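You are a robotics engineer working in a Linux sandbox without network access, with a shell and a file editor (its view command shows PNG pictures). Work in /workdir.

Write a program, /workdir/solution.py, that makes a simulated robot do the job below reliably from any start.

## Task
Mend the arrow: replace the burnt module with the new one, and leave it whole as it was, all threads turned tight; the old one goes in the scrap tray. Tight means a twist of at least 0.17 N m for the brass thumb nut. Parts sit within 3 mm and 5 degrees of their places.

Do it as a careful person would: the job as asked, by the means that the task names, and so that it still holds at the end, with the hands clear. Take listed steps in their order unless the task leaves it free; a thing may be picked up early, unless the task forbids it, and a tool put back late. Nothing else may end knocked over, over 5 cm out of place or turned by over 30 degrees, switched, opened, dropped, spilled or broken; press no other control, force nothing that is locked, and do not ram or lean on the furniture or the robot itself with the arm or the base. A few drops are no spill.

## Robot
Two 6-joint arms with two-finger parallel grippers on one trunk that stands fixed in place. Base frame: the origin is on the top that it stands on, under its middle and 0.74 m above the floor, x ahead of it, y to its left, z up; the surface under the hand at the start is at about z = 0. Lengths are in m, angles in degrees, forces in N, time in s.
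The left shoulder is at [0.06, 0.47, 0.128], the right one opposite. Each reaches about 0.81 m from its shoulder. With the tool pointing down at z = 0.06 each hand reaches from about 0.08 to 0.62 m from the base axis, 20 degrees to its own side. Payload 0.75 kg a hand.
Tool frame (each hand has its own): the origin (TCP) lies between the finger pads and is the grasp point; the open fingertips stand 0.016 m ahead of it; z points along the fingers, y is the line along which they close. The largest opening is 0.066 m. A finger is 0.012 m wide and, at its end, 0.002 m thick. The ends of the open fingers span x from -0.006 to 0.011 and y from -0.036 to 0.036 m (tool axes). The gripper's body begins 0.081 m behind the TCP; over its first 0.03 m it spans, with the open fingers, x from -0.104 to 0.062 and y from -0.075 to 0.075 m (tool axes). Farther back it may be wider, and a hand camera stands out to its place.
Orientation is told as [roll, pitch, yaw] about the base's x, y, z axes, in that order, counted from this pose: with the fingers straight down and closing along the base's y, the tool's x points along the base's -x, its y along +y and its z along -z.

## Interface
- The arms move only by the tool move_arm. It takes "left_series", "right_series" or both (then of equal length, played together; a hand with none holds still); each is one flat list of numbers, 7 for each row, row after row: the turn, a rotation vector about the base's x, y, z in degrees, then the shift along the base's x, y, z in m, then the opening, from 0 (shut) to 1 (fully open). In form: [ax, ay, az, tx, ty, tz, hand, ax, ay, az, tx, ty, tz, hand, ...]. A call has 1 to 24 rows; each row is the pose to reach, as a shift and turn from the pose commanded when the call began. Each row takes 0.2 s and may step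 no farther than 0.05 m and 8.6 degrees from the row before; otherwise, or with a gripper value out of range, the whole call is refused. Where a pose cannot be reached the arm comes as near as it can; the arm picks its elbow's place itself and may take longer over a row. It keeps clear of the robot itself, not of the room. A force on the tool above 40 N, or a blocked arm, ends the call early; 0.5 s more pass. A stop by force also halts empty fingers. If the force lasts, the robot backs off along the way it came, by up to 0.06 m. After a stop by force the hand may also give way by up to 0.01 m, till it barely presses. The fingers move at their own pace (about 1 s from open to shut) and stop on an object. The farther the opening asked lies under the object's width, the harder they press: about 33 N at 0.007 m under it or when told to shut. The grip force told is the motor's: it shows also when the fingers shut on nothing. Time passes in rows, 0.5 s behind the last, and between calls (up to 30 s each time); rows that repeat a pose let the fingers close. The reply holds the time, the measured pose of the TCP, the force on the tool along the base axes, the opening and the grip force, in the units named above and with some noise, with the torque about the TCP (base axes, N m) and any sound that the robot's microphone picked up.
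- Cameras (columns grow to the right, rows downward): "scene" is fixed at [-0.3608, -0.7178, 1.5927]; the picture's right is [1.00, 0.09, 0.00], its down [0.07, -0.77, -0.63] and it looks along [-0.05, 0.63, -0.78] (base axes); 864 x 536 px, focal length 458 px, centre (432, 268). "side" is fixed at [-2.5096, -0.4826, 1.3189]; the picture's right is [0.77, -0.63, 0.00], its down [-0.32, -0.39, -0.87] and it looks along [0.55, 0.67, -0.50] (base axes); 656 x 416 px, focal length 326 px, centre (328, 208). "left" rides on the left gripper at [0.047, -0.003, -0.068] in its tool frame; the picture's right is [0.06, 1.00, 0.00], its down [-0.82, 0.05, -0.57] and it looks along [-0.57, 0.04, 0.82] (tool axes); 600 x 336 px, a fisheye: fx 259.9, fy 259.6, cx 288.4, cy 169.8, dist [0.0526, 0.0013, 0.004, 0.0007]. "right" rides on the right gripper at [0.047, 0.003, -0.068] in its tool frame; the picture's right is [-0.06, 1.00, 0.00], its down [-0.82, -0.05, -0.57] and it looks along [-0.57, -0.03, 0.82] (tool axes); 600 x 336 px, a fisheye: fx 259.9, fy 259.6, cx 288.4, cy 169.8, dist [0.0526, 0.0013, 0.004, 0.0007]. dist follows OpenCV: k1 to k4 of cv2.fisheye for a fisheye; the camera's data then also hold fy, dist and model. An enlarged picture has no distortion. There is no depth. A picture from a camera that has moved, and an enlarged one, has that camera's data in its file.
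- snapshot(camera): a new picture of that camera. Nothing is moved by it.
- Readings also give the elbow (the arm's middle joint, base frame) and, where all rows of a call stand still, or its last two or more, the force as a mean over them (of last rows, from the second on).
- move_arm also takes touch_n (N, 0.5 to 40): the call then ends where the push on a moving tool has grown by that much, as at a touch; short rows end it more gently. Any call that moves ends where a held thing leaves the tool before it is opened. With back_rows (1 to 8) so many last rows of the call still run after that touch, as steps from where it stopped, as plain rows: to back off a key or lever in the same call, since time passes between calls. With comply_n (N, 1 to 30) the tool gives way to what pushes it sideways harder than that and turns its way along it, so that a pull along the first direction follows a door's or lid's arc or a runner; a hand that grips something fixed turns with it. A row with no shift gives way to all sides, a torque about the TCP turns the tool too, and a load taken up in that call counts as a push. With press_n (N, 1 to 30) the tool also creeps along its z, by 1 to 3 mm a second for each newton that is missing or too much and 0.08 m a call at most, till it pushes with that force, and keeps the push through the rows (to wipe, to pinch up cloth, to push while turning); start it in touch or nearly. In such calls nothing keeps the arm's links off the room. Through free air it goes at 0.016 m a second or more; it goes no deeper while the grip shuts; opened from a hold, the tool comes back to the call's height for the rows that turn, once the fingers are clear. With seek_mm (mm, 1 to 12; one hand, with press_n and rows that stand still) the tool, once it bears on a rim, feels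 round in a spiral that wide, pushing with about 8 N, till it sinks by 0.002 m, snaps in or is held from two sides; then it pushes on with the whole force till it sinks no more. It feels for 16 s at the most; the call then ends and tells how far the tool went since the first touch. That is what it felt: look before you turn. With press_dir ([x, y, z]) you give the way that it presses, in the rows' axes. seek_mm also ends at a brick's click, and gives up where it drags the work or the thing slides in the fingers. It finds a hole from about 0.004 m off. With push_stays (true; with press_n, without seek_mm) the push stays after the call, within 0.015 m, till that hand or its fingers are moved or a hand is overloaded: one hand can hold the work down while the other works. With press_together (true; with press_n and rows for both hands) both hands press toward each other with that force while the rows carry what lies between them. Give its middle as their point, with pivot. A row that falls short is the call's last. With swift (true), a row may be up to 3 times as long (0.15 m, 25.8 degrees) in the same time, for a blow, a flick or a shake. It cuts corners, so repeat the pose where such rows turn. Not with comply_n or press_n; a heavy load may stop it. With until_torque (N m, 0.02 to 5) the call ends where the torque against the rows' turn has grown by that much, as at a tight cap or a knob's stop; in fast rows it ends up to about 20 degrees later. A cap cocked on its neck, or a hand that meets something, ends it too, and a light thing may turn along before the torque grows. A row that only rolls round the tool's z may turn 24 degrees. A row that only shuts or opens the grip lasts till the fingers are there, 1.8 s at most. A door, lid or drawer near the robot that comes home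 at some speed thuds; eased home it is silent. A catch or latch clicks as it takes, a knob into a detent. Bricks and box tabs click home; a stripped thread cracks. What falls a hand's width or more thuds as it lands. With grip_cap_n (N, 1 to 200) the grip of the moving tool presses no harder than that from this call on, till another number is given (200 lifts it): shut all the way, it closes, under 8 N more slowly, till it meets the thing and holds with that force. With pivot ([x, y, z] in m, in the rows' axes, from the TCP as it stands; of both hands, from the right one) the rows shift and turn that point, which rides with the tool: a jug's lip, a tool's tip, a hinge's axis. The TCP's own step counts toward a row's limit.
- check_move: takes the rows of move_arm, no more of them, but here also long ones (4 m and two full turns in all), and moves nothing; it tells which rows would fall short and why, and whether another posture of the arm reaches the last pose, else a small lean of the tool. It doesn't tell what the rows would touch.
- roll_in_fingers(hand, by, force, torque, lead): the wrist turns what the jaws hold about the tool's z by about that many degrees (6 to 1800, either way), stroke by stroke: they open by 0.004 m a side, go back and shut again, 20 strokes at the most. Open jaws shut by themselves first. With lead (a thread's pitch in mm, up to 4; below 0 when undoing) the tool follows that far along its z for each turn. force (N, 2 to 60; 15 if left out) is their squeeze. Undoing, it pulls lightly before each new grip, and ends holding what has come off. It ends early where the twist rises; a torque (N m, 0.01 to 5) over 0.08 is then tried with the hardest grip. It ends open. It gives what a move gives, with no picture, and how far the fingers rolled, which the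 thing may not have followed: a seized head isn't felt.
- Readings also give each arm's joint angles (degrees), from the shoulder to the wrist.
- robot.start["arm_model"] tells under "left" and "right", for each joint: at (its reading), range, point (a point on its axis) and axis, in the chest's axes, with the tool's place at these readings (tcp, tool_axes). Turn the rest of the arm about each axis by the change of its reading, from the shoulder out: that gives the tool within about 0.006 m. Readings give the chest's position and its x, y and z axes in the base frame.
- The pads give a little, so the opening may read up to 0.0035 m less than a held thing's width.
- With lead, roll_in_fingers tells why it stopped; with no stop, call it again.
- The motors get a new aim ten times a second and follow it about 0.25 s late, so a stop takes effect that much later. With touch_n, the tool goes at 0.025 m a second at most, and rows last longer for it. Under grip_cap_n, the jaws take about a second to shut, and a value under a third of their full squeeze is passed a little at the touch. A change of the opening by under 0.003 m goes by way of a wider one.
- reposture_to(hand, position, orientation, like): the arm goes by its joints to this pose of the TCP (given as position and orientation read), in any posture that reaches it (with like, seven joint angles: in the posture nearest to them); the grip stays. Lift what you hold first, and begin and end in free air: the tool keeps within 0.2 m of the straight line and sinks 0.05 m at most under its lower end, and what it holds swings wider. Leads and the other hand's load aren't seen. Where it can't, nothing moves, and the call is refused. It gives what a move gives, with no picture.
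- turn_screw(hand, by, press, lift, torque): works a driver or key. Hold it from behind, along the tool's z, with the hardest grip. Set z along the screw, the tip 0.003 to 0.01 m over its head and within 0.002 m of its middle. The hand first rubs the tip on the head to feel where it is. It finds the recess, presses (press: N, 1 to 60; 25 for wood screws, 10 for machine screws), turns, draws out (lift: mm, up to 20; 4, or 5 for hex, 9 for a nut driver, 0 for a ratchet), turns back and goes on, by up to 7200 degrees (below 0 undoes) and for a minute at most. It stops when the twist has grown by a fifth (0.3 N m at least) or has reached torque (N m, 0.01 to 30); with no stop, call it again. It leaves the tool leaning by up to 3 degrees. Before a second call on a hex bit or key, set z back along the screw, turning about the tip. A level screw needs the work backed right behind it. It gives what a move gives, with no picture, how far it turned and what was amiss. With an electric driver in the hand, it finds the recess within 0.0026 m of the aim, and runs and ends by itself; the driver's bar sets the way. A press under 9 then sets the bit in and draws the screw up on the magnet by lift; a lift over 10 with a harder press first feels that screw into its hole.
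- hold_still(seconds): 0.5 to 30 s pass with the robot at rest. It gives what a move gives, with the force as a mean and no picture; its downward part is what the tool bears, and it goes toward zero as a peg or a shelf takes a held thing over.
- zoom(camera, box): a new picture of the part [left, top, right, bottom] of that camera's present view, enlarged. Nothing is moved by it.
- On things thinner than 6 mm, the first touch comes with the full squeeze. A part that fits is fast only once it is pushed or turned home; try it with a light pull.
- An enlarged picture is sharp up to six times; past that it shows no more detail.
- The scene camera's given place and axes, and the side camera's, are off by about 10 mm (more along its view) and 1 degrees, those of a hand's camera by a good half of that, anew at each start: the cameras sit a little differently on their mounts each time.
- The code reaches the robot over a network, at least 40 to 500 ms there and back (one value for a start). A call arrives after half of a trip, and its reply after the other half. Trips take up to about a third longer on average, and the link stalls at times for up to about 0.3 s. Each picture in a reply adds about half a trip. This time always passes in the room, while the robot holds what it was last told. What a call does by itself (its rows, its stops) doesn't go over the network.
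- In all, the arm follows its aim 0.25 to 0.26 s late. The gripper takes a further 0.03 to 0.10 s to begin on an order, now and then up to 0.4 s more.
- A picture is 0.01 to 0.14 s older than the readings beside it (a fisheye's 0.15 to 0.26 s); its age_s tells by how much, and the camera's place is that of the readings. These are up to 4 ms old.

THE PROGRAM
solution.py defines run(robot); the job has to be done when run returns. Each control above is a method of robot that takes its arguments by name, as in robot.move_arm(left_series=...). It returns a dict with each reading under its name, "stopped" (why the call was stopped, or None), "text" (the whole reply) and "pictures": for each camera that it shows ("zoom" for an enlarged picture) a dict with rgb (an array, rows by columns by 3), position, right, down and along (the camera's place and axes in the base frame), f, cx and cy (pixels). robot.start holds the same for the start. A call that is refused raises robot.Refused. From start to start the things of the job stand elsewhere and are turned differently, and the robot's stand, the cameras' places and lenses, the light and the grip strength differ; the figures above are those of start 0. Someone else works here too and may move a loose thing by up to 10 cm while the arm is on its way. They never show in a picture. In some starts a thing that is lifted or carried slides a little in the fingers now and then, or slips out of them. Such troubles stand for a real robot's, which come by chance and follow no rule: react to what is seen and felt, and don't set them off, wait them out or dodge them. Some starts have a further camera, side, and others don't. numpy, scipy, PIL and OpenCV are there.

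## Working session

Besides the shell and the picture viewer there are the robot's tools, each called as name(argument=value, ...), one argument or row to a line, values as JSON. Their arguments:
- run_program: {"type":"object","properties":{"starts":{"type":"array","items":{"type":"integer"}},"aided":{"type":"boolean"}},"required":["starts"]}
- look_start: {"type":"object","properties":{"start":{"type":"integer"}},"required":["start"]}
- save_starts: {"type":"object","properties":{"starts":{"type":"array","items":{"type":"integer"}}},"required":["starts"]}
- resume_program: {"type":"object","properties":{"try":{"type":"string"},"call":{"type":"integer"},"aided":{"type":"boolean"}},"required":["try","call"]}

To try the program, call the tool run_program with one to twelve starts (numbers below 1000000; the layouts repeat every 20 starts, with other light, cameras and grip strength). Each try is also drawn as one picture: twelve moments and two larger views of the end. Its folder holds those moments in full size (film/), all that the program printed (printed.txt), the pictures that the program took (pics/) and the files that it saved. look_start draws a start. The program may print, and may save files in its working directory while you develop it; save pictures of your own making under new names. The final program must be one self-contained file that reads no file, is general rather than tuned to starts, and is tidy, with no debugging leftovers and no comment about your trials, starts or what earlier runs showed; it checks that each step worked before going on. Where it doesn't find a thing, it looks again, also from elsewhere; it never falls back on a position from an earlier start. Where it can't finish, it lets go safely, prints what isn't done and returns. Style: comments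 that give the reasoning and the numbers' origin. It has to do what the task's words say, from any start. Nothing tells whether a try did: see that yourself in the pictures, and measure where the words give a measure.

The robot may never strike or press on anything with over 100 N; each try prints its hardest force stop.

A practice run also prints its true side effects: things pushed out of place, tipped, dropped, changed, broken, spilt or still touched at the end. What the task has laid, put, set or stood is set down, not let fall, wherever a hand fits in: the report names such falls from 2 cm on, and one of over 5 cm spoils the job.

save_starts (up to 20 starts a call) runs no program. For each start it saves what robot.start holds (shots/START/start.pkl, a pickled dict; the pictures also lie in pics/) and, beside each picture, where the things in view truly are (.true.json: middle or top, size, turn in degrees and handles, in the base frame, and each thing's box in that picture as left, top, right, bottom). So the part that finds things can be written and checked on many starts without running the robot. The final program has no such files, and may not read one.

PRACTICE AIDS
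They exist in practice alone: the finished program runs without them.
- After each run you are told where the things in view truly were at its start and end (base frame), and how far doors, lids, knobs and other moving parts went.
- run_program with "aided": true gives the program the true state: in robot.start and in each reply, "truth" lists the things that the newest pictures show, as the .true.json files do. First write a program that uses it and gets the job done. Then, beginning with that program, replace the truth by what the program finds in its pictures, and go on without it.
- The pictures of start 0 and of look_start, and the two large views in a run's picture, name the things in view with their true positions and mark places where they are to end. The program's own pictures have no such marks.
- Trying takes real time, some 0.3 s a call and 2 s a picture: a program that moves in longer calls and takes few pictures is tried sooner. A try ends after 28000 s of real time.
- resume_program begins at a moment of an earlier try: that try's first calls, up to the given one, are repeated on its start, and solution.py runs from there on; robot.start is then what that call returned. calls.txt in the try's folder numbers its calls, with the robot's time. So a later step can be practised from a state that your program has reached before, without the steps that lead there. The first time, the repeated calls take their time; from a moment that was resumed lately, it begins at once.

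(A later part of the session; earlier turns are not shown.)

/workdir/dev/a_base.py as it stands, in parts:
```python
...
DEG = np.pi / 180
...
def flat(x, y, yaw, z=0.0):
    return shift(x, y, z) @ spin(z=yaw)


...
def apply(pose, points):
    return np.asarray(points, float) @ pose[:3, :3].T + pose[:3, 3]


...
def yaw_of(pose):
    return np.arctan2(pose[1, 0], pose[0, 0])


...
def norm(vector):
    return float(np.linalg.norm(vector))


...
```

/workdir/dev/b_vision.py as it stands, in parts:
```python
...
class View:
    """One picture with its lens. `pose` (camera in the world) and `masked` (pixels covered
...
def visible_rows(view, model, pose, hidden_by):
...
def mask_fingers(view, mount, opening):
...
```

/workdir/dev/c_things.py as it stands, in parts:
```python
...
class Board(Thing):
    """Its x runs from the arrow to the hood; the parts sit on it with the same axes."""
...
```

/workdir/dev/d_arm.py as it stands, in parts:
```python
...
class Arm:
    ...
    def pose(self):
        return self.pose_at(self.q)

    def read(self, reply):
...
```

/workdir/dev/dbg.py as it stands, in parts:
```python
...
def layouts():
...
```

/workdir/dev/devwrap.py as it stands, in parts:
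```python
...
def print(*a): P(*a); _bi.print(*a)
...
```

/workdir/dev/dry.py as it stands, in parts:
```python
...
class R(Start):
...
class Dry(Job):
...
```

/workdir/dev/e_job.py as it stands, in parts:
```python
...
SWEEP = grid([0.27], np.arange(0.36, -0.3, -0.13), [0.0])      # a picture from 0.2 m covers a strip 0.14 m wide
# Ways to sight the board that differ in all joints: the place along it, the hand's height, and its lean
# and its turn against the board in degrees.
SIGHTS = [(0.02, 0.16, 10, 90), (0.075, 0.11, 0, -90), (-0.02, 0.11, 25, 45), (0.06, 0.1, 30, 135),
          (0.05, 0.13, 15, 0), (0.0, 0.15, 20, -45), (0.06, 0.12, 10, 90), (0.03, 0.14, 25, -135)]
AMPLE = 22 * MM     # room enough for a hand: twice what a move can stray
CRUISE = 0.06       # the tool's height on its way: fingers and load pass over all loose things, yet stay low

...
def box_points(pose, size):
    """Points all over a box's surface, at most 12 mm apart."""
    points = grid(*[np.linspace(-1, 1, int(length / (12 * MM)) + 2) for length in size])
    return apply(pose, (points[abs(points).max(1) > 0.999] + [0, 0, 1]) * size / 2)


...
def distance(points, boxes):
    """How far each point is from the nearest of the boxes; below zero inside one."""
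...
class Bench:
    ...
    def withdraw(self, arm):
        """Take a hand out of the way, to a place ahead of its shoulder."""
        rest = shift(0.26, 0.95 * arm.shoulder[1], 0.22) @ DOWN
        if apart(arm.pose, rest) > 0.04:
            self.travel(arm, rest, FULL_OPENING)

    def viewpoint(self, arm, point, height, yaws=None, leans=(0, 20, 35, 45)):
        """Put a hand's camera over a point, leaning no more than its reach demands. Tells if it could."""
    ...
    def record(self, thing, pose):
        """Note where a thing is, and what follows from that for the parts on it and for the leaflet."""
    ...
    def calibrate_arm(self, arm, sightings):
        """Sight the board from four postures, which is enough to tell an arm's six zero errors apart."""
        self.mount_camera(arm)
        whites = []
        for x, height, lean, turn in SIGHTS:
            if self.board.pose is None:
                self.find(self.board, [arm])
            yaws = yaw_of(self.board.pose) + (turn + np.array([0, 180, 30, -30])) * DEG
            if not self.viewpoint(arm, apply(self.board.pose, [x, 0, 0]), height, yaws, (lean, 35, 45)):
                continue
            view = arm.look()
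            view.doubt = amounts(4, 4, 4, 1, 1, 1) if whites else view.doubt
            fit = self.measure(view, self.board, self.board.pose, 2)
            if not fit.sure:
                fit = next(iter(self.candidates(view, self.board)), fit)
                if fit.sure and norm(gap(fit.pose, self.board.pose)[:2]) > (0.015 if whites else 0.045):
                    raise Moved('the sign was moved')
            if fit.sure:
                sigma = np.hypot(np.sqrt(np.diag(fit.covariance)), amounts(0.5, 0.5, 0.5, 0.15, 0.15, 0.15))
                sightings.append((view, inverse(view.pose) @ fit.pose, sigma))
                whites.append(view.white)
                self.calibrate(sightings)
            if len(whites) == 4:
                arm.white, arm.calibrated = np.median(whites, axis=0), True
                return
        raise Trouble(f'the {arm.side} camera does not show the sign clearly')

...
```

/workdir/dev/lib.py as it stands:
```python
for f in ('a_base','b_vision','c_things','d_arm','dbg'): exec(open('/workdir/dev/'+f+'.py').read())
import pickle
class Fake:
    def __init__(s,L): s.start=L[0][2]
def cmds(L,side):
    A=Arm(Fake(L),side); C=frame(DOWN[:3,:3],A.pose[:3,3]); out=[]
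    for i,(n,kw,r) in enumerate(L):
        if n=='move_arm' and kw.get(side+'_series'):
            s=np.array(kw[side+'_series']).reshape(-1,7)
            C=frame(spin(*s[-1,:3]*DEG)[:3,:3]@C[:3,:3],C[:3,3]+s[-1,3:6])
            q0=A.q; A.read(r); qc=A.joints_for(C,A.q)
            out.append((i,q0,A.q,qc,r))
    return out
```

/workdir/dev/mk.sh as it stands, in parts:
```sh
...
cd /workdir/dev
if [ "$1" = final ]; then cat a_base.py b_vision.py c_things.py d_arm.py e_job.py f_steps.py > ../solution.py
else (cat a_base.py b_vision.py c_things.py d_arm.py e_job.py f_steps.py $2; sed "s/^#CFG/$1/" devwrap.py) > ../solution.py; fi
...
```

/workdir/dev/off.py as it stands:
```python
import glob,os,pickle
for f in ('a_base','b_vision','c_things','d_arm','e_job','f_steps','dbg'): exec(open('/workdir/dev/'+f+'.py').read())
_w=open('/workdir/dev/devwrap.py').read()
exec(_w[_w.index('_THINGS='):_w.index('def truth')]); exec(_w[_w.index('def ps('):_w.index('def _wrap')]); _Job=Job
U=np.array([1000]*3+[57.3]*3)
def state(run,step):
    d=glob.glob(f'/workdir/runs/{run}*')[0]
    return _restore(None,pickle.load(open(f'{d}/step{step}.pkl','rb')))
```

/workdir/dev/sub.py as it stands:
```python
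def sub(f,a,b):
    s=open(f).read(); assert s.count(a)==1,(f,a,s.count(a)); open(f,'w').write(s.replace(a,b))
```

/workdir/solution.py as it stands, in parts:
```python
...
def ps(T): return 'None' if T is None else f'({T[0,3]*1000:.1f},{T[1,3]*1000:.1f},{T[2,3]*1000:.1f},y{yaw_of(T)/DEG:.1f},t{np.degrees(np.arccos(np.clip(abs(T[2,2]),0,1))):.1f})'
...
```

```bash
cd /workdir/dev; cat pics.py showfit.py dbg.py; ls ../runs/046_start520 ../runs/046_start520/pics | head -60
```

```text
# pics.py RUN i j k ... : tile the pictures of these calls (or all, with 'all')
exec(open('/workdir/dev/lib.py').read())
import sys
L=readlog(sys.argv[1]); ims=[]
idx=[i for i in range(1,len(L)) if L[i][2]['pictures']] if sys.argv[2]=='all' else [int(a) for a in sys.argv[2:]]
for i in idx:
    for c,p in L[i][2]['pictures'].items():
        im=p['rgb'][30:290,130:470].copy() if len(idx)>6 else p['rgb'].copy(); cv2.putText(im,str(i),(4,16),0,.5,(255,0,255),2); ims.append(im)
save('a',tile(ims,5 if len(idx)>6 else 2))
exec(open('/workdir/dev/lib.py').read())
import sys,glob,os
run=os.path.basename(glob.glob(f'/workdir/runs/{sys.argv[1]}*')[0])
L=readlog(run); F=pickle.load(open(f'/workdir/runs/{run}/fits.pkl','rb')); ims=[]
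for i in sys.argv[2:]:
    f=F[int(i)]; v=fitview(L,f); hid=[b for b in f['hiders']]
    ims.append(crop_overlay(v,f['fit'],thing_of(f),text=f"#{i} c{f['call']} {f['thing']} {f['share']:.2f}/{f['count']}"))
save('fit',tile(ims,3))
import pickle, cv2, numpy as np
np.set_printoptions(suppress=True,linewidth=200,precision=2)
def save(n,img): cv2.imwrite('/workdir/pics/'+n+'.png',np.ascontiguousarray(img[...,::-1]))
def readlog(run):
    L=pickle.load(open(f'/workdir/runs/{run}/log.pkl','rb'))
    for n,kw,r in L:
        for c,p in r['pictures'].items(): p['rgb']=cv2.imdecode(p['rgb'],1)
    return L
def tile(ims,cols):
    h=max(i.shape[0] for i in ims); w=max(i.shape[1] for i in ims)
    o=np.zeros((h*((len(ims)+cols-1)//cols),w*min(cols,len(ims)),3),np.uint8)
    for k,i in enumerate(ims): o[k//cols*h:k//cols*h+i.shape[0],k%cols*w:k%cols*w+i.shape[1]]=i
    return o
def overlay(view,pose,model,sc=1.0,img=None,text='',col=(255,0,255),hidden_by=()):
    if img is None:
        img=np.clip(view.rgb*210,0,255).astype(np.uint8); img[view.masked,2]=90
        img=cv2.resize(img,None,fx=sc,fy=sc,interpolation=cv2.INTER_CUBIC)
    if model is not None:
        rows=model(apply(inverse(pose),view.pose[:3,3])); P=apply(pose,rows[:,:3]); uv=view.pixels(P); ok=view.shows(uv)
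        for box in hidden_by: ok&=~behind_box(view.pose[:3,3],P,*box,margin=.0015)
        if ok.any():
            rows=rows[ok]; uv=uv[ok]
            q,n,w=seek_edges(view,inverse(view.pose)@pose,rows,0.006*view.focal[0]); good=(abs(((q-uv)*n).sum(1))/view.focal[0]<.004)&(w>.2)
            for p,g in zip((uv+.5)*sc-.5,good): cv2.circle(img,tuple(np.round(p*16).astype(int)),14,(0,255,0) if g else col,-1,cv2.LINE_AA,4)
    if text: cv2.putText(img,text,(4,img.shape[0]-6),0,.45,(255,255,0),1,cv2.LINE_AA)
    return img
def bundle(items,make,p0,sig,reaches=(.03,.02,.012,.008,.006,.006),posesig=(.01,.01,.01,.1,.1,.1)):
    # items: [views, pose, hidden(pose)->boxes, tag]; make(p,tag)->model ; rows must keep their count for fixed eye
    from scipy.optimize import least_squares
    names=list(p0); p=np.array([p0[k] for k in names],float); pp=p.copy(); sg=np.array([sig.get(k,5.) if isinstance(sig,dict) else sig for k in names])
    D=lambda p:dict(zip(names,p))
    for ang in reaches:
        F=[]
        for k,(views,pose,hid,tag) in enumerate(items):
            for v in views:
                eye=apply(inverse(pose),v.pose[:3,3]); rows=make(D(p),tag)(eye); P=apply(pose,rows[:,:3]); keep=v.shows(v.pixels(P))
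                for box in hid(pose): keep&=~behind_box(v.pose[:3,3],P,*box,margin=.001)
                if not keep.any(): continue
                spot,nrm,w=seek_edges(v,inverse(v.pose)@pose,rows[keep],ang*v.focal[0])
                G=[]
                for j in range(len(p)):
                    r2=make(D(p+np.eye(len(p))[j]*1e-3),tag)(eye)
                    G.append((r2[keep,:3]-rows[keep,:3])/1e-3 if len(r2)==len(rows) and abs(r2[:,:3]-rows[:,:3]).max()<1e-4 else np.zeros((keep.sum(),3)))
                F.append((k,v,rows[keep,:3],np.array(G),spot,nrm,w))
        n=len(p); x=np.zeros(n+6*len(items))
        def res(f,dp,six):
            k,v,P,G,spot,nrm,w=f
            return ((v.pixels(apply(items[k][1]@nudge(six),P+np.einsum('j,jni->ni',dp,G)))-spot)*nrm).sum(1)/v.focal[0]
        Js=[];rs=[]
        for f in F:
            r0=res(f,np.zeros(n),np.zeros(6)); J=np.zeros((len(r0),len(x)))
            for j in range(n): J[:,j]=(res(f,np.eye(n)[j]*1e-3,np.zeros(6))-r0)/1e-3
            for j in range(6): J[:,n+6*f[0]+j]=(res(f,np.zeros(n),np.eye(6)[j]*1e-6)-r0)/1e-6
            Js.append(J); rs.append(r0)
        J=np.vstack(Js); r0=np.concatenate(rs); w0=np.concatenate([f[-1] for f in F]); pr=np.r_[1/sg**2,np.tile(1/np.array(posesig)**2,len(items))]; x0=np.r_[p-pp,np.zeros(len(x)-n)]
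        for it in range(8):
            r=r0+J@x; sc=max(.002,ang/(1+it*.5)); w=w0/(1+(r/sc)**2)**2/sc**2/5; H=J.T@(J*w[:,None])+np.diag(pr)
            x=x-np.linalg.solve(H,J.T@(w*r)+pr*(x+x0))
        p=p+x[:n]
        for k in range(len(items)): items[k][1]=items[k][1]@nudge(x[n+6*k:n+6*k+6])
    r=r0+J@x; print('share',((abs(r)<.004)&(w0>.2)).mean(),'rms',np.sqrt(np.median(r[w0>.2]**2))*1.48)
    s=np.sqrt(np.diag(np.linalg.inv(H)))[:n]; print('  '.join(f'{k}={v:.2f}±{e:.2f}' for k,v,e in zip(names,p,s)))
    return D(p)
def views_of(run,arms,kinds=('snapshot',),first=0):
    out=[]
    for c,(n,k,r) in enumerate(readlog(run)):
        if n=='move_arm':
            for A in arms: A.read(r)
        if n in kinds and k['camera'] in('left','right') and c>=first:
            A=arms[k['camera']=='right']; v=View(r['pictures']['zoom' if n=='zoom' else A.side],getattr(A,'white',np.array([212.,210,184]))); v.pose=A.pose@A.mount; v.q=A.q; v.side=A.side; v.call=c; v.opening=A.opening; v.tool=A.pose; v.truth=r.get('truth'); mask_fingers(v,A.mount,A.opening); out.append(v)
    return out
def layouts():
    import json,glob; out=[]
    for s in range(20):
        T={}
        for f in glob.glob(f'/workdir/shots/{s}/pics/*.true.json'):
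            d=json.load(open(f)); d=d if isinstance(d,list) else d.get('things',d)
            T.update({t['name']:flat(*t['centre'][:2],t['yaw']*DEG) for t in d if 'centre' in t})
        out.append(T)
    return out
class Start:
    def __init__(s,k): s.start=pickle.load(open(f'/workdir/shots/{k}/start.pkl','rb'))
def fitview(L,f):
    n,k,r=L[f['call']]; v=View(r['pictures']['zoom' if n=='zoom' else f['side']],f['white']); v.pose=f['pose']; v.doubt=f['doubt']; mask_fingers(v,f['mount'],f['opening']); return v
def thing_of(f):
    t={t.name:t for t in (Board(Hood(Board.HOOD if f.get('hooded',True) else None)),Tray(),NewModule(),Nut(),Hood(),BurntModule())}[f['thing']]; t.__dict__.update(f.get('attrs',{})); return t
def crop_overlay(v,pose,thing,sc=4,half=None,text='',hidden_by=()):
    img=overlay(v,pose,thing.model,sc,hidden_by=hidden_by)
    rows=thing.model(apply(inverse(pose),v.pose[:3,3])); uv=v.pixels(apply(pose,rows[:,:3])); c=(uv.min(0)+uv.max(0))/2; h=half or int((uv.max(0)-uv.min(0)).max()/2*1.25+6)
    img=cv2.copyMakeBorder(img,2000,2000,2000,2000,0); x,y=(np.clip(c,0,600)*sc+2000).astype(int); h=min(int(h*sc),1500)
    img=cv2.resize(img[y-h:y+h,x-h:x+h],(440,440),interpolation=cv2.INTER_AREA); cv2.putText(img,text,(4,432),0,.5,(255,255,0),1,cv2.LINE_AA); return img
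../runs/046_start520:
calls.txt
film
film.png
fits.pkl
log.pkl
pics
printed.txt
solution.py
trace.txt

../runs/046_start520/pics:
000_left.json
000_left.png
000_right.json
000_right.png
000_scene.json
000_scene.png
000_side.json
000_side.png
003_left.json
003_left.png
004_zoom.json
004_zoom.png
008_left.json
008_left.png
010_left.json
010_left.png
014_left.json
014_left.png
018_left.json
018_left.png
021_left.json
021_left.png
024_left.json
024_left.png
026_left.json
026_left.png
027_zoom.json
027_zoom.png
031_left.json
031_left.png
034_left.json
034_left.png
038_left.json
038_left.png
042_left.json
042_left.png
045_left.json
045_left.png
048_left.json
048_left.png
050_left.json
050_left.png
051_zoom.json
051_zoom.png
055_left.json
055_left.png
058_left.json
058_left.png
```

```bash
cd /workdir/dev; python3 pics.py 046_start520 11 14 16 18; cat > t77.py <<'E'
# how many calibration sights are usable, by layout
import sys
exec(open('/workdir/dev/dry.py').read().split("if __name__")[0])
LAY=layouts(); rng=np.random.default_rng(int(sys.argv[2]) if len(sys.argv)>2 else 0)
def count(k,board):
    j=Dry(R(k)); j.record(j.board,board); out=[]
    for a in j.arms: j.withdraw(a)
    for a in j.arms:
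        a.calibrated=False; v=View(j.robot.start['pictures'][a.side]); mask_fingers(v,a.mount,.066); c=[]
        j.viewpoint(a,np.array([.27,.4*a.shoulder[1],0]),.2)
        for x,height,lean,turn in SIGHTS:
            yaws=yaw_of(board)+(turn+np.array([0,180,30,-30]))*DEG
            if not j.viewpoint(a,apply(board,[x,0,0]),height,yaws,(lean,35,45)): c.append(0); continue
            v.pose=a.pose@a.mount
            c.append(len(visible_rows(v,j.board.model,board,[(p.pose,p.size) for p in j.parts if p.pose is not None and distance(board[None,:3,3],[(p.pose,p.size)])[0]>-.003])))
            if sum(n>75 for n in c)>=6: break
        a.calibrated=True; out.append(c)
    return out
if sys.argv[1]=='lay':
    for k in range(20):
        b=LAY[k]['arrow sign board']; o=count(k,b); print(k,ps(b),[sum(n>75 for n in c) for c in o],o,flush=True)
else:
    for i in range(int(sys.argv[1])):
        b=flat(rng.uniform(.13,.40),rng.uniform(0,.23),rng.uniform(-140,-30)*DEG)
        if np.linalg.norm(box_points(b,Board.size)[:,:2],axis=1).min()<.06: continue
        try: o=count(0,b)
        except Trouble as e: print(ps(b),'FAIL',e); continue
        print(ps(b),[sum(n>75 for n in c) for c in o],o,flush=True)
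E
timeout 500 python3 t77.py lay
```

```text
0 (179.0,191.0,0.0,y-132.0,t0.0) [5, 6] [[179, 155, 0, 0, 79, 159, 171, 0], [194, 202, 234, 296, 101, 168]]
1 (234.0,134.0,0.0,y-128.0,t0.0) [6, 6] [[179, 157, 185, 300, 79, 158], [197, 179, 183, 309, 101, 173]]
2 (275.0,147.0,0.0,y-102.0,t0.0) [6, 6] [[179, 156, 189, 297, 83, 194], [182, 199, 273, 303, 220, 184]]
3 (318.0,133.0,0.0,y-135.0,t0.0) [6, 6] [[181, 325, 176, 303, 63, 158, 322], [199, 199, 181, 310, 101, 175]]
4 (189.0,158.0,0.0,y-87.0,t0.0) [6, 6] [[187, 154, 0, 264, 88, 164, 162], [181, 238, 269, 302, 241, 202]]
5 (232.0,179.0,0.0,y-107.0,t0.0) [6, 6] [[179, 156, 0, 0, 81, 171, 165, 153], [198, 201, 290, 302, 220, 185]]
6 (358.0,123.0,0.0,y-82.0,t0.0) [6, 6] [[190, 158, 192, 276, 83, 162], [184, 352, 146, 294, 101, 188]]
7 (219.0,109.0,0.0,y-87.0,t0.0) [6, 6] [[188, 156, 192, 266, 88, 165], [188, 178, 269, 303, 102, 181]]
8 (216.0,65.0,0.0,y-38.0,t0.0) [6, 6] [[187, 157, 175, 282, 87, 163], [174, 305, 149, 280, 107, 181]]
9 (188.0,90.0,0.0,y-84.0,t0.0) [6, 6] [[187, 154, 191, 261, 82, 187], [187, 177, 269, 303, 102, 181]]
10 (176.0,138.0,0.0,y-68.0,t0.0) [6, 6] [[186, 156, 0, 269, 83, 168, 180], [188, 176, 255, 297, 100, 187]]
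11 (313.0,122.0,0.0,y-88.0,t0.0) [6, 6] [[189, 157, 192, 276, 83, 162], [182, 213, 271, 299, 103, 180]]
12 (192.0,84.0,0.0,y-54.0,t0.0) [6, 6] [[187, 156, 193, 260, 83, 161], [174, 176, 146, 284, 108, 183]]
13 (178.0,97.0,0.0,y-83.0,t0.0) [6, 6] [[188, 155, 191, 261, 83, 188], [188, 179, 270, 303, 103, 182]]
14 (333.0,153.0,0.0,y-86.0,t0.0) [6, 6] [[189, 152, 190, 274, 83, 170], [184, 214, 270, 298, 102, 333]]
15 (153.0,23.0,0.0,y-92.0,t0.0) [6, 6] [[188, 157, 191, 262, 82, 188], [187, 177, 270, 301, 219, 183]]
16 (227.0,157.0,0.0,y-63.0,t0.0) [6, 6] [[187, 154, 0, 270, 83, 167, 179], [186, 328, 144, 290, 104, 185]]
17 (382.0,149.0,0.0,y-61.0,t0.0) [6, 6] [[188, 155, 193, 264, 87, 164], [193, 336, 141, 278, 94, 190]]
18 (131.0,207.0,0.0,y-89.0,t0.0) [4, 6] [[186, 154, 0, 0, 82, 0, 161, 0], [181, 325, 274, 303, 219, 316]]
19 (192.0,71.0,0.0,y-106.0,t0.0) [6, 6] [[190, 157, 191, 276, 83, 162], [185, 176, 290, 303, 219, 185]]
```

View /workdir/pics/a.png

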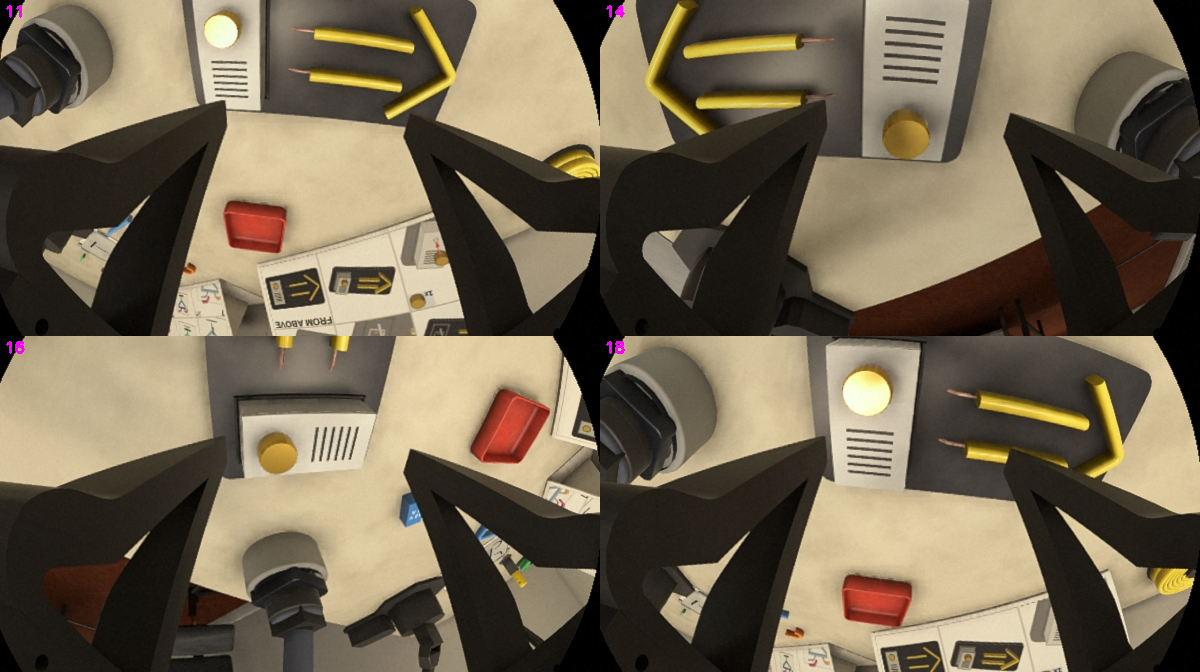

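```bash
cd /workdir/dev; python3 - <<'E'
exec(open('sub.py').read())
J='e_job.py'
sub(J,'''# Ways to sight the board that differ in all joints: the place along it, the hand's height, and its lean
# and its turn against the board in degrees.
SIGHTS = [(0.02, 0.16, 10, 90), (0.075, 0.11, 0, -90), (-0.02, 0.11, 25, 45), (0.06, 0.1, 30, 135),
          (0.05, 0.13, 15, 0), (0.0, 0.15, 20, -45), (0.06, 0.12, 10, 90), (0.03, 0.14, 25, -135)]
''','''# Ways to sight the board that differ in all joints: the place along it, the hand's height, and its lean
# and its turn against the board in degrees. Where it lies close to a shoulder, the hand has to lean away from that.
SIGHTS = [(0.02, 0.16, 10, 90), (0.075, 0.11, 0, -90), (-0.02, 0.11, 25, 45), (0.06, 0.1, 30, 135),
          (0.01, 0.13, 15, 0), (0.0, 0.15, 20, -45), (0.06, 0.12, 10, 90), (0.03, 0.14, 25, -135)]
SIGHTS += [(x, height + 0.02, -lean / 2, turn + 90) for x, height, lean, turn in SIGHTS]
''')
sub(J,"height, yaws, (lean, 35, 45)):","height, yaws, (lean, -lean / 2, 35, 45)):")
E
sed -i 's/(lean,35,45)/(lean,-lean\/2,35,45)/' t77.py; timeout 280 python3 t77.py lay > dry0.txt & timeout 280 python3 t77.py 40 > dry1.txt; wait; cat dry0.txt dry1.txt
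```

```text
0 (179.0,191.0,0.0,y-132.0,t0.0) [6, 6] [[179, 155, 178, 305, 115, 159], [194, 202, 234, 296, 138, 168]]
1 (234.0,134.0,0.0,y-128.0,t0.0) [6, 6] [[179, 157, 185, 300, 117, 158], [197, 179, 183, 309, 145, 173]]
2 (275.0,147.0,0.0,y-102.0,t0.0) [6, 6] [[179, 156, 189, 297, 127, 194], [182, 199, 273, 303, 275, 184]]
3 (318.0,133.0,0.0,y-135.0,t0.0) [6, 6] [[181, 325, 176, 303, 108, 158], [199, 199, 181, 310, 138, 175]]
4 (189.0,158.0,0.0,y-87.0,t0.0) [6, 6] [[187, 154, 196, 264, 146, 164], [181, 238, 269, 302, 298, 202]]
5 (232.0,179.0,0.0,y-107.0,t0.0) [6, 6] [[179, 156, 176, 304, 128, 171], [198, 201, 290, 302, 306, 185]]
6 (358.0,123.0,0.0,y-82.0,t0.0) [6, 6] [[190, 158, 192, 276, 128, 162], [184, 352, 146, 294, 144, 188]]
7 (219.0,109.0,0.0,y-87.0,t0.0) [6, 6] [[188, 156, 192, 266, 146, 165], [188, 178, 269, 303, 160, 181]]
8 (216.0,65.0,0.0,y-38.0,t0.0) [6, 6] [[187, 157, 175, 282, 128, 163], [174, 305, 149, 280, 123, 181]]
9 (188.0,90.0,0.0,y-84.0,t0.0) [6, 6] [[187, 154, 191, 261, 127, 187], [187, 177, 269, 303, 160, 181]]
10 (176.0,138.0,0.0,y-68.0,t0.0) [6, 6] [[186, 156, 171, 269, 128, 168], [188, 176, 255, 297, 146, 187]]
11 (313.0,122.0,0.0,y-88.0,t0.0) [6, 6] [[189, 157, 192, 276, 128, 162], [182, 213, 271, 299, 160, 180]]
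12 (192.0,84.0,0.0,y-54.0,t0.0) [6, 6] [[187, 156, 193, 260, 127, 161], [174, 176, 146, 284, 150, 183]]
13 (178.0,97.0,0.0,y-83.0,t0.0) [6, 6] [[188, 155, 191, 261, 127, 188], [188, 179, 270, 303, 160, 182]]
14 (333.0,153.0,0.0,y-86.0,t0.0) [6, 6] [[189, 152, 190, 274, 128, 170], [184, 214, 270, 298, 277, 333]]
15 (153.0,23.0,0.0,y-92.0,t0.0) [6, 6] [[188, 157, 191, 262, 148, 188], [187, 177, 270, 301, 274, 183]]
16 (227.0,157.0,0.0,y-63.0,t0.0) [6, 6] [[187, 154, 172, 270, 128, 167], [186, 328, 144, 290, 146, 185]]
17 (382.0,149.0,0.0,y-61.0,t0.0) [6, 6] [[188, 155, 193, 264, 146, 164], [193, 336, 141, 278, 139, 190]]
18 (131.0,207.0,0.0,y-89.0,t0.0) [6, 6] [[186, 154, 173, 301, 145, 175], [181, 325, 274, 303, 314, 316]]
19 (192.0,71.0,0.0,y-106.0,t0.0) [6, 6] [[190, 157, 191, 276, 128, 162], [185, 176, 290, 303, 275, 185]]
(302.0,62.1,0.0,y-135.5,t0.0) [6, 6] [[182, 155, 180, 300, 113, 157], [188, 181, 182, 310, 146, 175]]
(134.5,187.1,0.0,y-39.6,t0.0) [6, 6] [[186, 155, 156, 270, 128, 174], [195, 337, 147, 279, 139, 183]]
(293.8,167.8,0.0,y-80.2,t0.0) [6, 6] [[190, 155, 191, 268, 128, 163], [185, 214, 257, 297, 143, 333]]
(382.5,187.6,0.0,y-139.7,t0.0) [6, 6] [[183, 325, 161, 305, 105, 157], [198, 199, 301, 310, 137, 169]]
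(361.5,7.7,0.0,y-59.7,t0.0) [6, 6] [[187, 44, 188, 261, 129, 167, 164], [176, 181, 148, 280, 124, 182]]
(177.4,198.5,0.0,y-80.4,t0.0) [6, 6] [[188, 155, 175, 303, 148, 179], [184, 217, 243, 301, 275, 187]]
(210.9,97.2,0.0,y-136.9,t0.0) [6, 6] [[180, 155, 183, 297, 114, 159], [186, 181, 234, 295, 147, 168]]
(163.6,154.2,0.0,y-68.8,t0.0) [6, 6] [[187, 155, 171, 265, 130, 169], [184, 214, 257, 294, 146, 189]]
(296.2,88.2,0.0,y-30.3,t0.0) [6, 6] [[186, 155, 192, 281, 147, 163], [176, 313, 151, 289, 124, 179]]
(394.8,157.7,0.0,y-68.4,t0.0) [6, 6] [[190, 155, 192, 266, 128, 164], [191, 328, 249, 284, 140, 195]]
(315.9,89.5,0.0,y-125.1,t0.0) [6, 6] [[180, 155, 183, 297, 113, 159], [190, 181, 314, 313, 275, 184]]
(324.8,120.8,0.0,y-105.9,t0.0) [6, 6] [[181, 155, 188, 296, 126, 169], [183, 203, 274, 303, 276, 186]]
(261.2,204.6,0.0,y-37.3,t0.0) [6, 6] [[187, 155, 158, 258, 127, 169], [217, 321, 143, 279, 116, 166]]
(226.6,131.5,0.0,y-104.6,t0.0) [6, 6] [[179, 155, 192, 295, 127, 194], [190, 181, 290, 306, 275, 184]]
(290.5,77.7,0.0,y-96.9,t0.0) [6, 6] [[190, 155, 191, 291, 128, 195], [192, 181, 270, 302, 298, 204]]
(370.4,52.2,0.0,y-71.4,t0.0) [6, 6] [[188, 77, 193, 265, 147, 164], [177, 181, 146, 286, 149, 184]]
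(152.7,191.5,0.0,y-53.4,t0.0) [6, 6] [[187, 155, 156, 295, 128, 195], [189, 331, 146, 289, 144, 188]]
(194.6,201.6,0.0,y-133.6,t0.0) [6, 6] [[180, 155, 177, 299, 113, 149], [196, 202, 288, 295, 138, 167]]
(220.8,34.6,0.0,y-90.5,t0.0) [6, 6] [[188, 155, 192, 265, 147, 165], [191, 181, 272, 302, 145, 182]]
(345.0,53.0,0.0,y-134.3,t0.0) [6, 6] [[182, 155, 179, 303, 112, 157], [188, 181, 182, 317, 276, 184]]
(239.2,45.7,0.0,y-130.0,t0.0) [6, 6] [[179, 155, 185, 298, 115, 169], [188, 181, 182, 310, 146, 175]]
(286.7,68.7,0.0,y-66.1,t0.0) [6, 6] [[188, 155, 189, 260, 128, 168], [177, 181, 147, 287, 147, 186]]
(183.9,216.7,0.0,y-99.8,t0.0) [6, 6] [[190, 155, 177, 310, 128, 179], [198, 324, 301, 306, 311, 190]]
(158.5,144.7,0.0,y-38.0,t0.0) [6, 6] [[186, 155, 156, 106, 128, 161], [196, 333, 148, 281, 124, 182]]
(248.9,219.6,0.0,y-85.0,t0.0) [6, 6] [[190, 155, 176, 311, 128, 174], [184, 217, 276, 303, 273, 187]]
(244.8,142.6,0.0,y-30.5,t0.0) [6, 6] [[187, 155, 192, 283, 147, 163], [206, 324, 150, 292, 124, 180]]
(386.2,105.8,0.0,y-56.6,t0.0) [6, 6] [[188, 45, 192, 260, 128, 190, 165], [197, 331, 147, 282, 138, 183]]
(264.3,121.7,0.0,y-53.6,t0.0) [6, 6] [[188, 155, 180, 265, 128, 170], [194, 338, 147, 279, 123, 181]]
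(242.0,168.9,0.0,y-61.8,t0.0) [6, 6] [[187, 155, 173, 261, 129, 167], [189, 330, 147, 288, 144, 188]]
(381.7,26.4,0.0,y-59.8,t0.0) [6, 6] [[188, 45, 188, 261, 128, 168, 164], [176, 181, 147, 278, 124, 182]]
(380.4,222.6,0.0,y-138.4,t0.0) [6, 6] [[182, 325, 159, 306, 105, 172], [198, 199, 296, 310, 137, 169]]
(363.2,225.7,0.0,y-34.7,t0.0) [6, 6] [[187, 155, 183, 265, 129, 170], [206, 324, 148, 285, 114, 165]]
(170.2,223.7,0.0,y-42.1,t0.0) [6, 6] [[186, 155, 157, 293, 148, 195], [195, 338, 141, 278, 139, 189]]
(352.0,110.4,0.0,y-114.4,t0.0) [6, 6] [[179, 155, 185, 300, 115, 169], [183, 203, 291, 306, 275, 184]]
```

```bash
cd /workdir/dev; for r in 516 517 518 521; do echo == $r; awk '/===== fit_nut/,/nut height/' ../runs/046_start$r/trace.txt | grep -a "over_seat\|set_down\|roll\|Trying\|GRIP\|held" | cut -c1-200; done; echo == 514;  awk '/===== fit_module/,/CHECKPOINT 4/' ../runs/046_start514/trace.txt | grep -a "over_seat\|set_down\|press\|Trying\|GRIP\|held\|HEARD" | cut -c1-200
```

```text
== 516
[340] GRIP thumb nut left 0.0239 (160.6,41.4,21.3,y10.4,t0.5) 
[342]   held True [  0.26  -0.06 -21.9 ] tilt 0.5 
[344]   held True [  0.31   0.09 -21.52] tilt 1.3 
[344]   over_seat [-1.68  0.18 18.14  0.46  0.68  0.11] 
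[345]   held True [  0.46   0.15 -21.68] tilt 1.5 
[345]   over_seat [-1.79  0.24 18.13  0.61  0.96  0.15] 
[351]   held True [  0.35   0.16 -21.66] tilt 1.3 
[351]   over_seat [ 0.17 -0.43  3.73 -0.43 -0.1   0.06] 
[352]   set_down 3.7 -> (239.8,76.8,68.0,y78.0,t1.7) F [ 1.  -2.1  8.7] load (239.5,76.6,46.3,y-11.7,t0.4) 
[353]   roll -289 -> (238.8,76.2,68.1,y149.2,t2.0) J6 -145.1 lead -0.02 F [-1.2 -0.5  7.8] T [0.15 0.17 0.09] op 0.0239 
[354]   held True [  0.37   0.01 -21.89] tilt 1.1 
[354]   over_seat [  2.39  -1.53   0.6   -1.46   2.22 122.27] 
[354] Trying again: the thumb nut stands on the stud's end.
[359]   held True [  0.2    0.14 -21.65] tilt 0.9 
[359]   over_seat [-1.86 -1.25 15.3   0.27 -0.46 -0.15] 
[361]   held True [  0.11   0.13 -21.57] tilt 0.7 
[361]   over_seat [ 0.53 -0.71 14.99  0.28 -1.19 -0.17] 
[362]   held True [  0.11   0.14 -21.57] tilt 0.7 
[362]   over_seat [ 0.44 -0.75 14.9   0.24 -1.18 -0.2 ] 
[366]   held True [  0.23   0.21 -21.7 ] tilt 0.9 
[366]   over_seat [ 0.78  0.67  7.2  -0.39  0.18 -0.15] 
[371]   held True [  0.29   0.2  -21.76] tilt 1.0 
[371]   over_seat [-0.35  0.09  3.8  -0.71  0.69 -0.02] 
[372]   set_down 3.8 -> (239.6,78.3,66.6,y77.8,t1.1) F [-1.1 -1.   6.1] load (239.1,78.3,44.9,y-11.9,t0.7) 
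[373]   roll -289 -> (240.0,78.5,65.8,y149.3,t1.1) J6 -144.7 lead -0.58 F [-1.4  2.   0.9] T [-0.01 -0.07  0.07] op 0.0236 
[374]   held True [  0.99   0.04 -21.55] tilt 0.8 
[374]   over_seat [ -0.89   0.33  -1.48  -0.2    2.27 122.39] 
[384] GRIP thumb nut left 0.0239 (239.3,77.4,68.4,y78.1,t0.3) 
== 517
[302] GRIP thumb nut left 0.024 (299.6,60.9,19.3,y-129.0,t0.3) 
[304]   held True [  1.     0.03 -19.12] tilt 0.8 
[307]   held True [  1.11   0.06 -19.12] tilt 1.0 
[307]   over_seat [ 0.91  0.08 16.67  0.36  0.28  0.11] 
[308]   held True [  1.17   0.08 -19.19] tilt 1.1 
[308]   over_seat [ 0.89  0.18 16.73  0.37  0.35  0.13] 
[314]   held True [  1.41   0.11 -19.45] tilt 1.5 
[314]   over_seat [ 0.25 -0.41  3.51 -0.37  0.45  0.11] 
[315]   set_down 3.5 -> (395.6,67.4,66.3,y94.7,t1.8) F [ 4.5 -6.9  8.4] load (395.5,68.2,46.8,y94.4,t0.5) 
[316]   roll -290 -> (396.0,67.4,66.3,y165.3,t1.8) J6 -144.7 lead -0.41 F [-0.2 -2.7  5.4] T [0.03 0.14 0.19] op 0.024 
[317]   held True [  1.46   0.07 -19.61] tilt 1.7 
[317]   over_seat [   1.93   -1.47    0.33   -0.1    -2.97 -134.52] 
[317] Trying again: the thumb nut stands on the stud's end.
[322]   held True [  1.32   0.11 -19.38] tilt 1.4 
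[322]   over_seat [ 1.84  0.93 19.25  0.31 -0.77 -0.16] 
[325]   held True [  1.24   0.1  -19.31] tilt 1.3 
[325]   over_seat [ 0.48  0.   16.23  0.02 -0.51 -0.05] 
[326]   held True [  1.32   0.11 -19.39] tilt 1.4 
[326]   over_seat [ 0.36 -0.06 15.91  0.05 -0.37 -0.07] 
[328]   held True [  1.41   0.12 -19.49] tilt 1.5 
[328]   over_seat [ 0.19  0.37  6.82  0.27 -0.14  0.03] 
[330]   set_down 6.8 -> (396.2,68.8,65.1,y94.5,t1.9) F [ 1.9 -4.2 11.8] load (396.3,69.6,45.6,y94.2,t0.5) 
[331]   roll -290 -> (396.3,69.4,63.2,y164.9,t2.2) J6 -145.0 lead -0.14 F [ 4.2 -4.7 11.5] T [0.17 0.28 0.16] op 0.024 
[332]   held True [  1.8    0.09 -18.67] tilt 2.8 
[332]   over_seat [  -0.06   -0.28   -1.91   -0.55   -2.99 -134.93] 
[340] GRIP thumb nut left 0.0238 (395.8,69.2,68.1,y94.1,t0.4) 
== 518
[327] GRIP thumb nut left 0.0238 (238.2,139.7,22.0,y-161.4,t0.5) 
[329]   held True [ -0.05   0.06 -20.51] tilt 0.4 
[332]   held True [ -0.14   0.19 -20.16] tilt 0.5 
[332]   over_seat [ 3.06 -1.33 21.4   0.33 -0.26 -0.31] 
[334]   held True [ -0.26   0.21 -19.98] tilt 0.6 
[334]   over_seat [ 1.13  0.67 15.22 -0.1   0.42  0.11] 
[335]   held True [ -0.15   0.2  -20.09] tilt 0.7 
[335]   over_seat [ 1.02  0.77 14.95 -0.12  0.66  0.15] 
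[347]   held True [ -0.23   0.17 -20.  ] tilt 0.7 
[347]   over_seat [-0.38 -1.53  3.96 -0.12 -0.33 -0.13] 
[349]   held True [ -0.1    0.28 -20.17] tilt 0.9 
[349]   over_seat [-0.27  0.07  4.78  0.35 -0.32  0.31] 
[350]   set_down 4.8 -> (91.1,134.1,67.6,y63.2,t1.8) F [ 0.3 -1.6 12.8] load (91.0,133.5,47.4,y63.3,t1.0) 
[351]   roll -291 -> (86.8,133.3,67.4,y132.2,t2.2) J6 -144.6 lead -0.22 F [-2.6 -1.4  9.2] T [0.04 0.01 0.09] op 0.0238 
[352]   held True [  0.05   0.18 -20.1 ] tilt 0.7 
[352]   over_seat [   4.6    -3.28    0.74    3.02   -1.05 -136.92] 
[352] Trying again: the thumb nut stands on the stud's end.
[357]   held True [  0.02   0.31 -19.88] tilt 0.7 
[357]   over_seat [ 1.75  0.54 16.29  0.56  0.22  0.06] 
[358]   held True [ -0.04   0.32 -19.79] tilt 0.7 
[358]   over_seat [ 1.76  0.53 16.32  0.52  0.26  0.05] 
[361]   held True [ -0.03   0.31 -19.82] tilt 0.7 
[361]   over_seat [ 0.02 -0.18  5.25  0.2  -0.09  0.  ] 
[362]   set_down 5.3 -> (90.6,136.4,66.2,y62.9,t0.9) F [-0.3  0.4 10.7] load (90.4,136.2,46.3,y63.0,t0.3) 
[363]   roll -290 -> (92.0,136.4,65.0,y133.5,t1.3) J6 -144.3 lead -0.56 F [0.3 6.  7.9] T [-0.13  0.12  0.14] op 0.0234 
[364]   held True [  1.71   0.24 -19.43] tilt 1.0 
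[364]   over_seat [  -0.47    0.3    -0.92    0.58   -1.42 -135.62] 
[375] GRIP thumb nut left 0.0241 (91.0,136.7,66.9,y63.1,t0.6) 
== 521
[340] GRIP thumb nut left 0.0235 (278.5,1.3,21.4,y-62.7,t0.4) 
[341]   STOP stopped in row 9 (left hand): the held thing left the tool; the commanded pose is now the measured one
[341] Trying again: the thumb nut slipped out of the fingers.
[357] GRIP thumb nut left 0.0235 (282.5,3.4,21.5,y-64.4,t0.2) 
[359]   held True [  0.53   0.14 -19.64] tilt 0.7 
[362]   held True [ -0.17   0.29 -20.55] tilt 0.2 
[362]   over_seat [ 0.73  2.94 21.39  0.35 -0.78  0.41] 
[368]   held True [ -0.12   0.36 -20.59] tilt 0.3 
[368]   over_seat [-0.57 -0.5  13.82  0.09  0.48  0.  ] 
[369]   held True [ -0.16   0.41 -20.52] tilt 0.3 
[369]   over_seat [-0.42 -0.38 14.13  0.07  0.44  0.05] 
[374]   held True [ -0.     0.32 -20.73] tilt 0.5 
[374]   over_seat [ 0.02 -0.68  4.41 -0.74 -0.03 -0.17] 
[375]   set_down 4.4 -> (175.8,86.9,68.4,y70.7,t0.7) F [ 0.  -1.1 12.6] load (175.5,86.7,47.7,y26.0,t0.3) 
[376]   roll -289 -> (174.7,85.5,68.6,y141.2,t1.2) J6 -145.0 lead -0.26 F [ 0.1 -3.  10.4] T [0.13 0.01 0.1 ] op 0.0235 
[377]   held True [  0.08   0.25 -21.13] tilt 0.3 
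[377]   over_seat [   3.49    1.84    0.88    1.73   -0.21 -135.82] 
[377] Trying again: the thumb nut stands on the stud's end.
[381]   held True [  0.3    0.16 -21.37] tilt 0.5 
[383]   set_down 6.0 -> (120.3,159.9,21.1,y141.4,t0.6) F [ 1.6 -1.2 11.9] load (120.1,159.8,-0.3,y96.8,t0.3) 
[401] GRIP thumb nut left 0.0235 (120.2,160.1,19.8,y146.2,t0.6) 
[403]   held True [  0.83   0.   -20.36] tilt 0.7 
[406]   held True [  0.69   0.23 -19.73] tilt 1.6 
[406]   over_seat [ 1.26 -1.36 13.78 -0.8   0.69 -0.21] 
[407]   held True [  0.66   0.2  -19.72] tilt 1.5 
[407]   over_seat [ 1.35 -1.16 13.79 -0.89  0.67 -0.24] 
[419]   held True [  0.71   0.2  -19.78] tilt 1.6 
[419]   over_seat [ 0.52  0.03  6.05 -0.12 -0.23 -0.31] 
[420]   set_down 6.0 -> (175.7,89.1,66.6,y70.7,t1.6) F [-0.7  0.4 12.7] load (175.6,89.4,46.8,y25.8,t0.4) 
[421]   roll -289 -> (175.5,89.2,64.4,y142.3,t1.8) J6 -145.0 lead -0.33 F [-0.6  2.2  8.1] T [0.08 0.07 0.13] op 0.0235 
[422]   held True [  1.02   0.04 -19.74] tilt 1.1 
[422]   over_seat [  -0.19   -0.57   -1.99    1.35   -1.58 -135.06] 
[430] GRIP thumb nut left 0.024 (175.6,89.5,67.2,y71.1,t0.4) 
== 514
[263] GRIP new module left 0.0226 (226.5,-20.5,29.2,y-170.3,t0.3) 
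[265]   held True [  0.09  -0.02 -26.93] tilt 0.5 
[268]   held True [ -0.1    0.05 -26.38] tilt 0.7 
[268]   over_seat [-3.69  0.34 24.24  0.51 -0.7  -0.07] 
[272]   held True [ -0.12   0.08 -26.35] tilt 0.8 
[272]   over_seat [-0.03 -0.66 18.97 -0.06 -0.26 -0.33] 
[273]   held True [ -0.12   0.09 -26.35] tilt 0.9 
[273]   over_seat [ 0.14 -0.63 18.98 -0.1  -0.35 -0.36] 
[276]   held True [ -0.14   0.12 -26.34] tilt 0.8 
[276]   over_seat [-0.38  0.54  9.4   0.24  0.11  0.1 ] 
[277]   set_down 9.4 -> (351.6,74.1,44.7,y-175.9,t1.1) F [ 2.1 -1.7 12.9] load (352.2,74.3,18.3,y-85.8,t0.6) 
[278]   press left 10 -> (351.6,74.0,44.5,y-175.9,t1.1) F [-1.6  2.4 15. ] other [-0.4 -0.8 -0.3] 
[279]   press left 16 -> (351.5,73.9,44.3,y-175.9,t1.1) F [ 3.3 -4.2 24.2] other [0.3 0.1 0. ] 
[280]   held True [  0.08   0.15 -26.15] tilt 1.0 
[280]   over_seat [ 6.96  1.04  4.68  0.72 -0.81  0.17] 
[280] Trying again: the new module stands on the socket's rim.
[284]   held True [  0.07   0.16 -26.12] tilt 1.3 
[284]   over_seat [-3.65  0.46 21.34 -0.39 -0.63  0.09] 
[286]   held True [  0.12   0.15 -26.18] tilt 1.6 
[286]   over_seat [-0.56 -0.7  21.97 -0.19 -0.29 -0.5 ] 
[287]   held True [  0.19   0.16 -26.25] tilt 1.9 
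[287]   over_seat [-0.53 -0.75 21.93 -0.56 -0.29 -0.51] 
[289]   held True [  0.12   0.13 -26.19] tilt 1.8 
[289]   over_seat [-0.03  0.14 10.37 -0.11  0.36  0.33] 
[290]   set_down 10.4 -> (350.9,73.7,44.6,y-175.7,t2.0) F [ 3.7 -3.4 12. ] load (351.6,73.8,18.4,y-85.6,t0.4) 
[291]   press left 10 -> (351.0,73.4,44.4,y-175.7,t2.2) F [-1.6  3.8 14.6] other [ 0.1 -0.3 -0.3] 
[292]   press left 16 -> (351.1,73.2,44.2,y-175.7,t2.1) F [ 0.2 -0.2 24.3] other [-0.3 -0.2 -0.2] 
[293]   held True [  0.36   0.15 -26.01] tilt 1.8 
[293]   over_seat [ 7.64  1.2   4.67  0.71 -0.68  0.3 ] 
[293] Trying again: the new module stands on the socket's rim.
[298]   held True [  0.57   0.25 -26.75] tilt 1.9 
[300]   set_down 6.2 -> (160.3,59.9,28.1,y-176.0,t2.0) F [-0.8  0.5 12. ] load (160.6,59.8,1.4,y-85.7,t0.4) 
[313] GRIP new module left 0.0226 (161.3,60.6,27.0,y-175.8,t0.2) 
[315]   held True [  0.79  -0.15 -25.57] tilt 0.1 
[318]   held True [ -0.44  -0.03 -28.07] tilt 3.6 
[318]   over_seat [-2.96  1.44 17.55  3.43 -0.02  0.02] 
[321]   held True [ -0.52   0.01 -27.86] tilt 4.0 
[321]   over_seat [ 1.22  1.15 22.04  0.64 -0.5   0.41] 
[322]   held True [ -0.57  -0.   -27.79] tilt 4.2 
[322]   over_seat [ 1.3   1.22 22.19  0.8  -0.48  0.34] 
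[324]   held True [ -0.56  -0.   -27.88] tilt 4.0 
[324]   over_seat [ 5.94  0.1   8.94  0.04 -0.47 -0.1 ] 
[327]   held True [ -0.54  -0.01 -27.95] tilt 3.9 
[327]   over_seat [ 0.1  -0.01  6.97 -0.34  0.35 -0.05] 
[328]   HEARD snap
[328]   set_down 7.0 -> (351.3,80.9,41.8,y-176.3,t4.2) F [-0.5 -2.   6.5] load (349.8,81.0,13.9,y-86.1,t0.6) 
```

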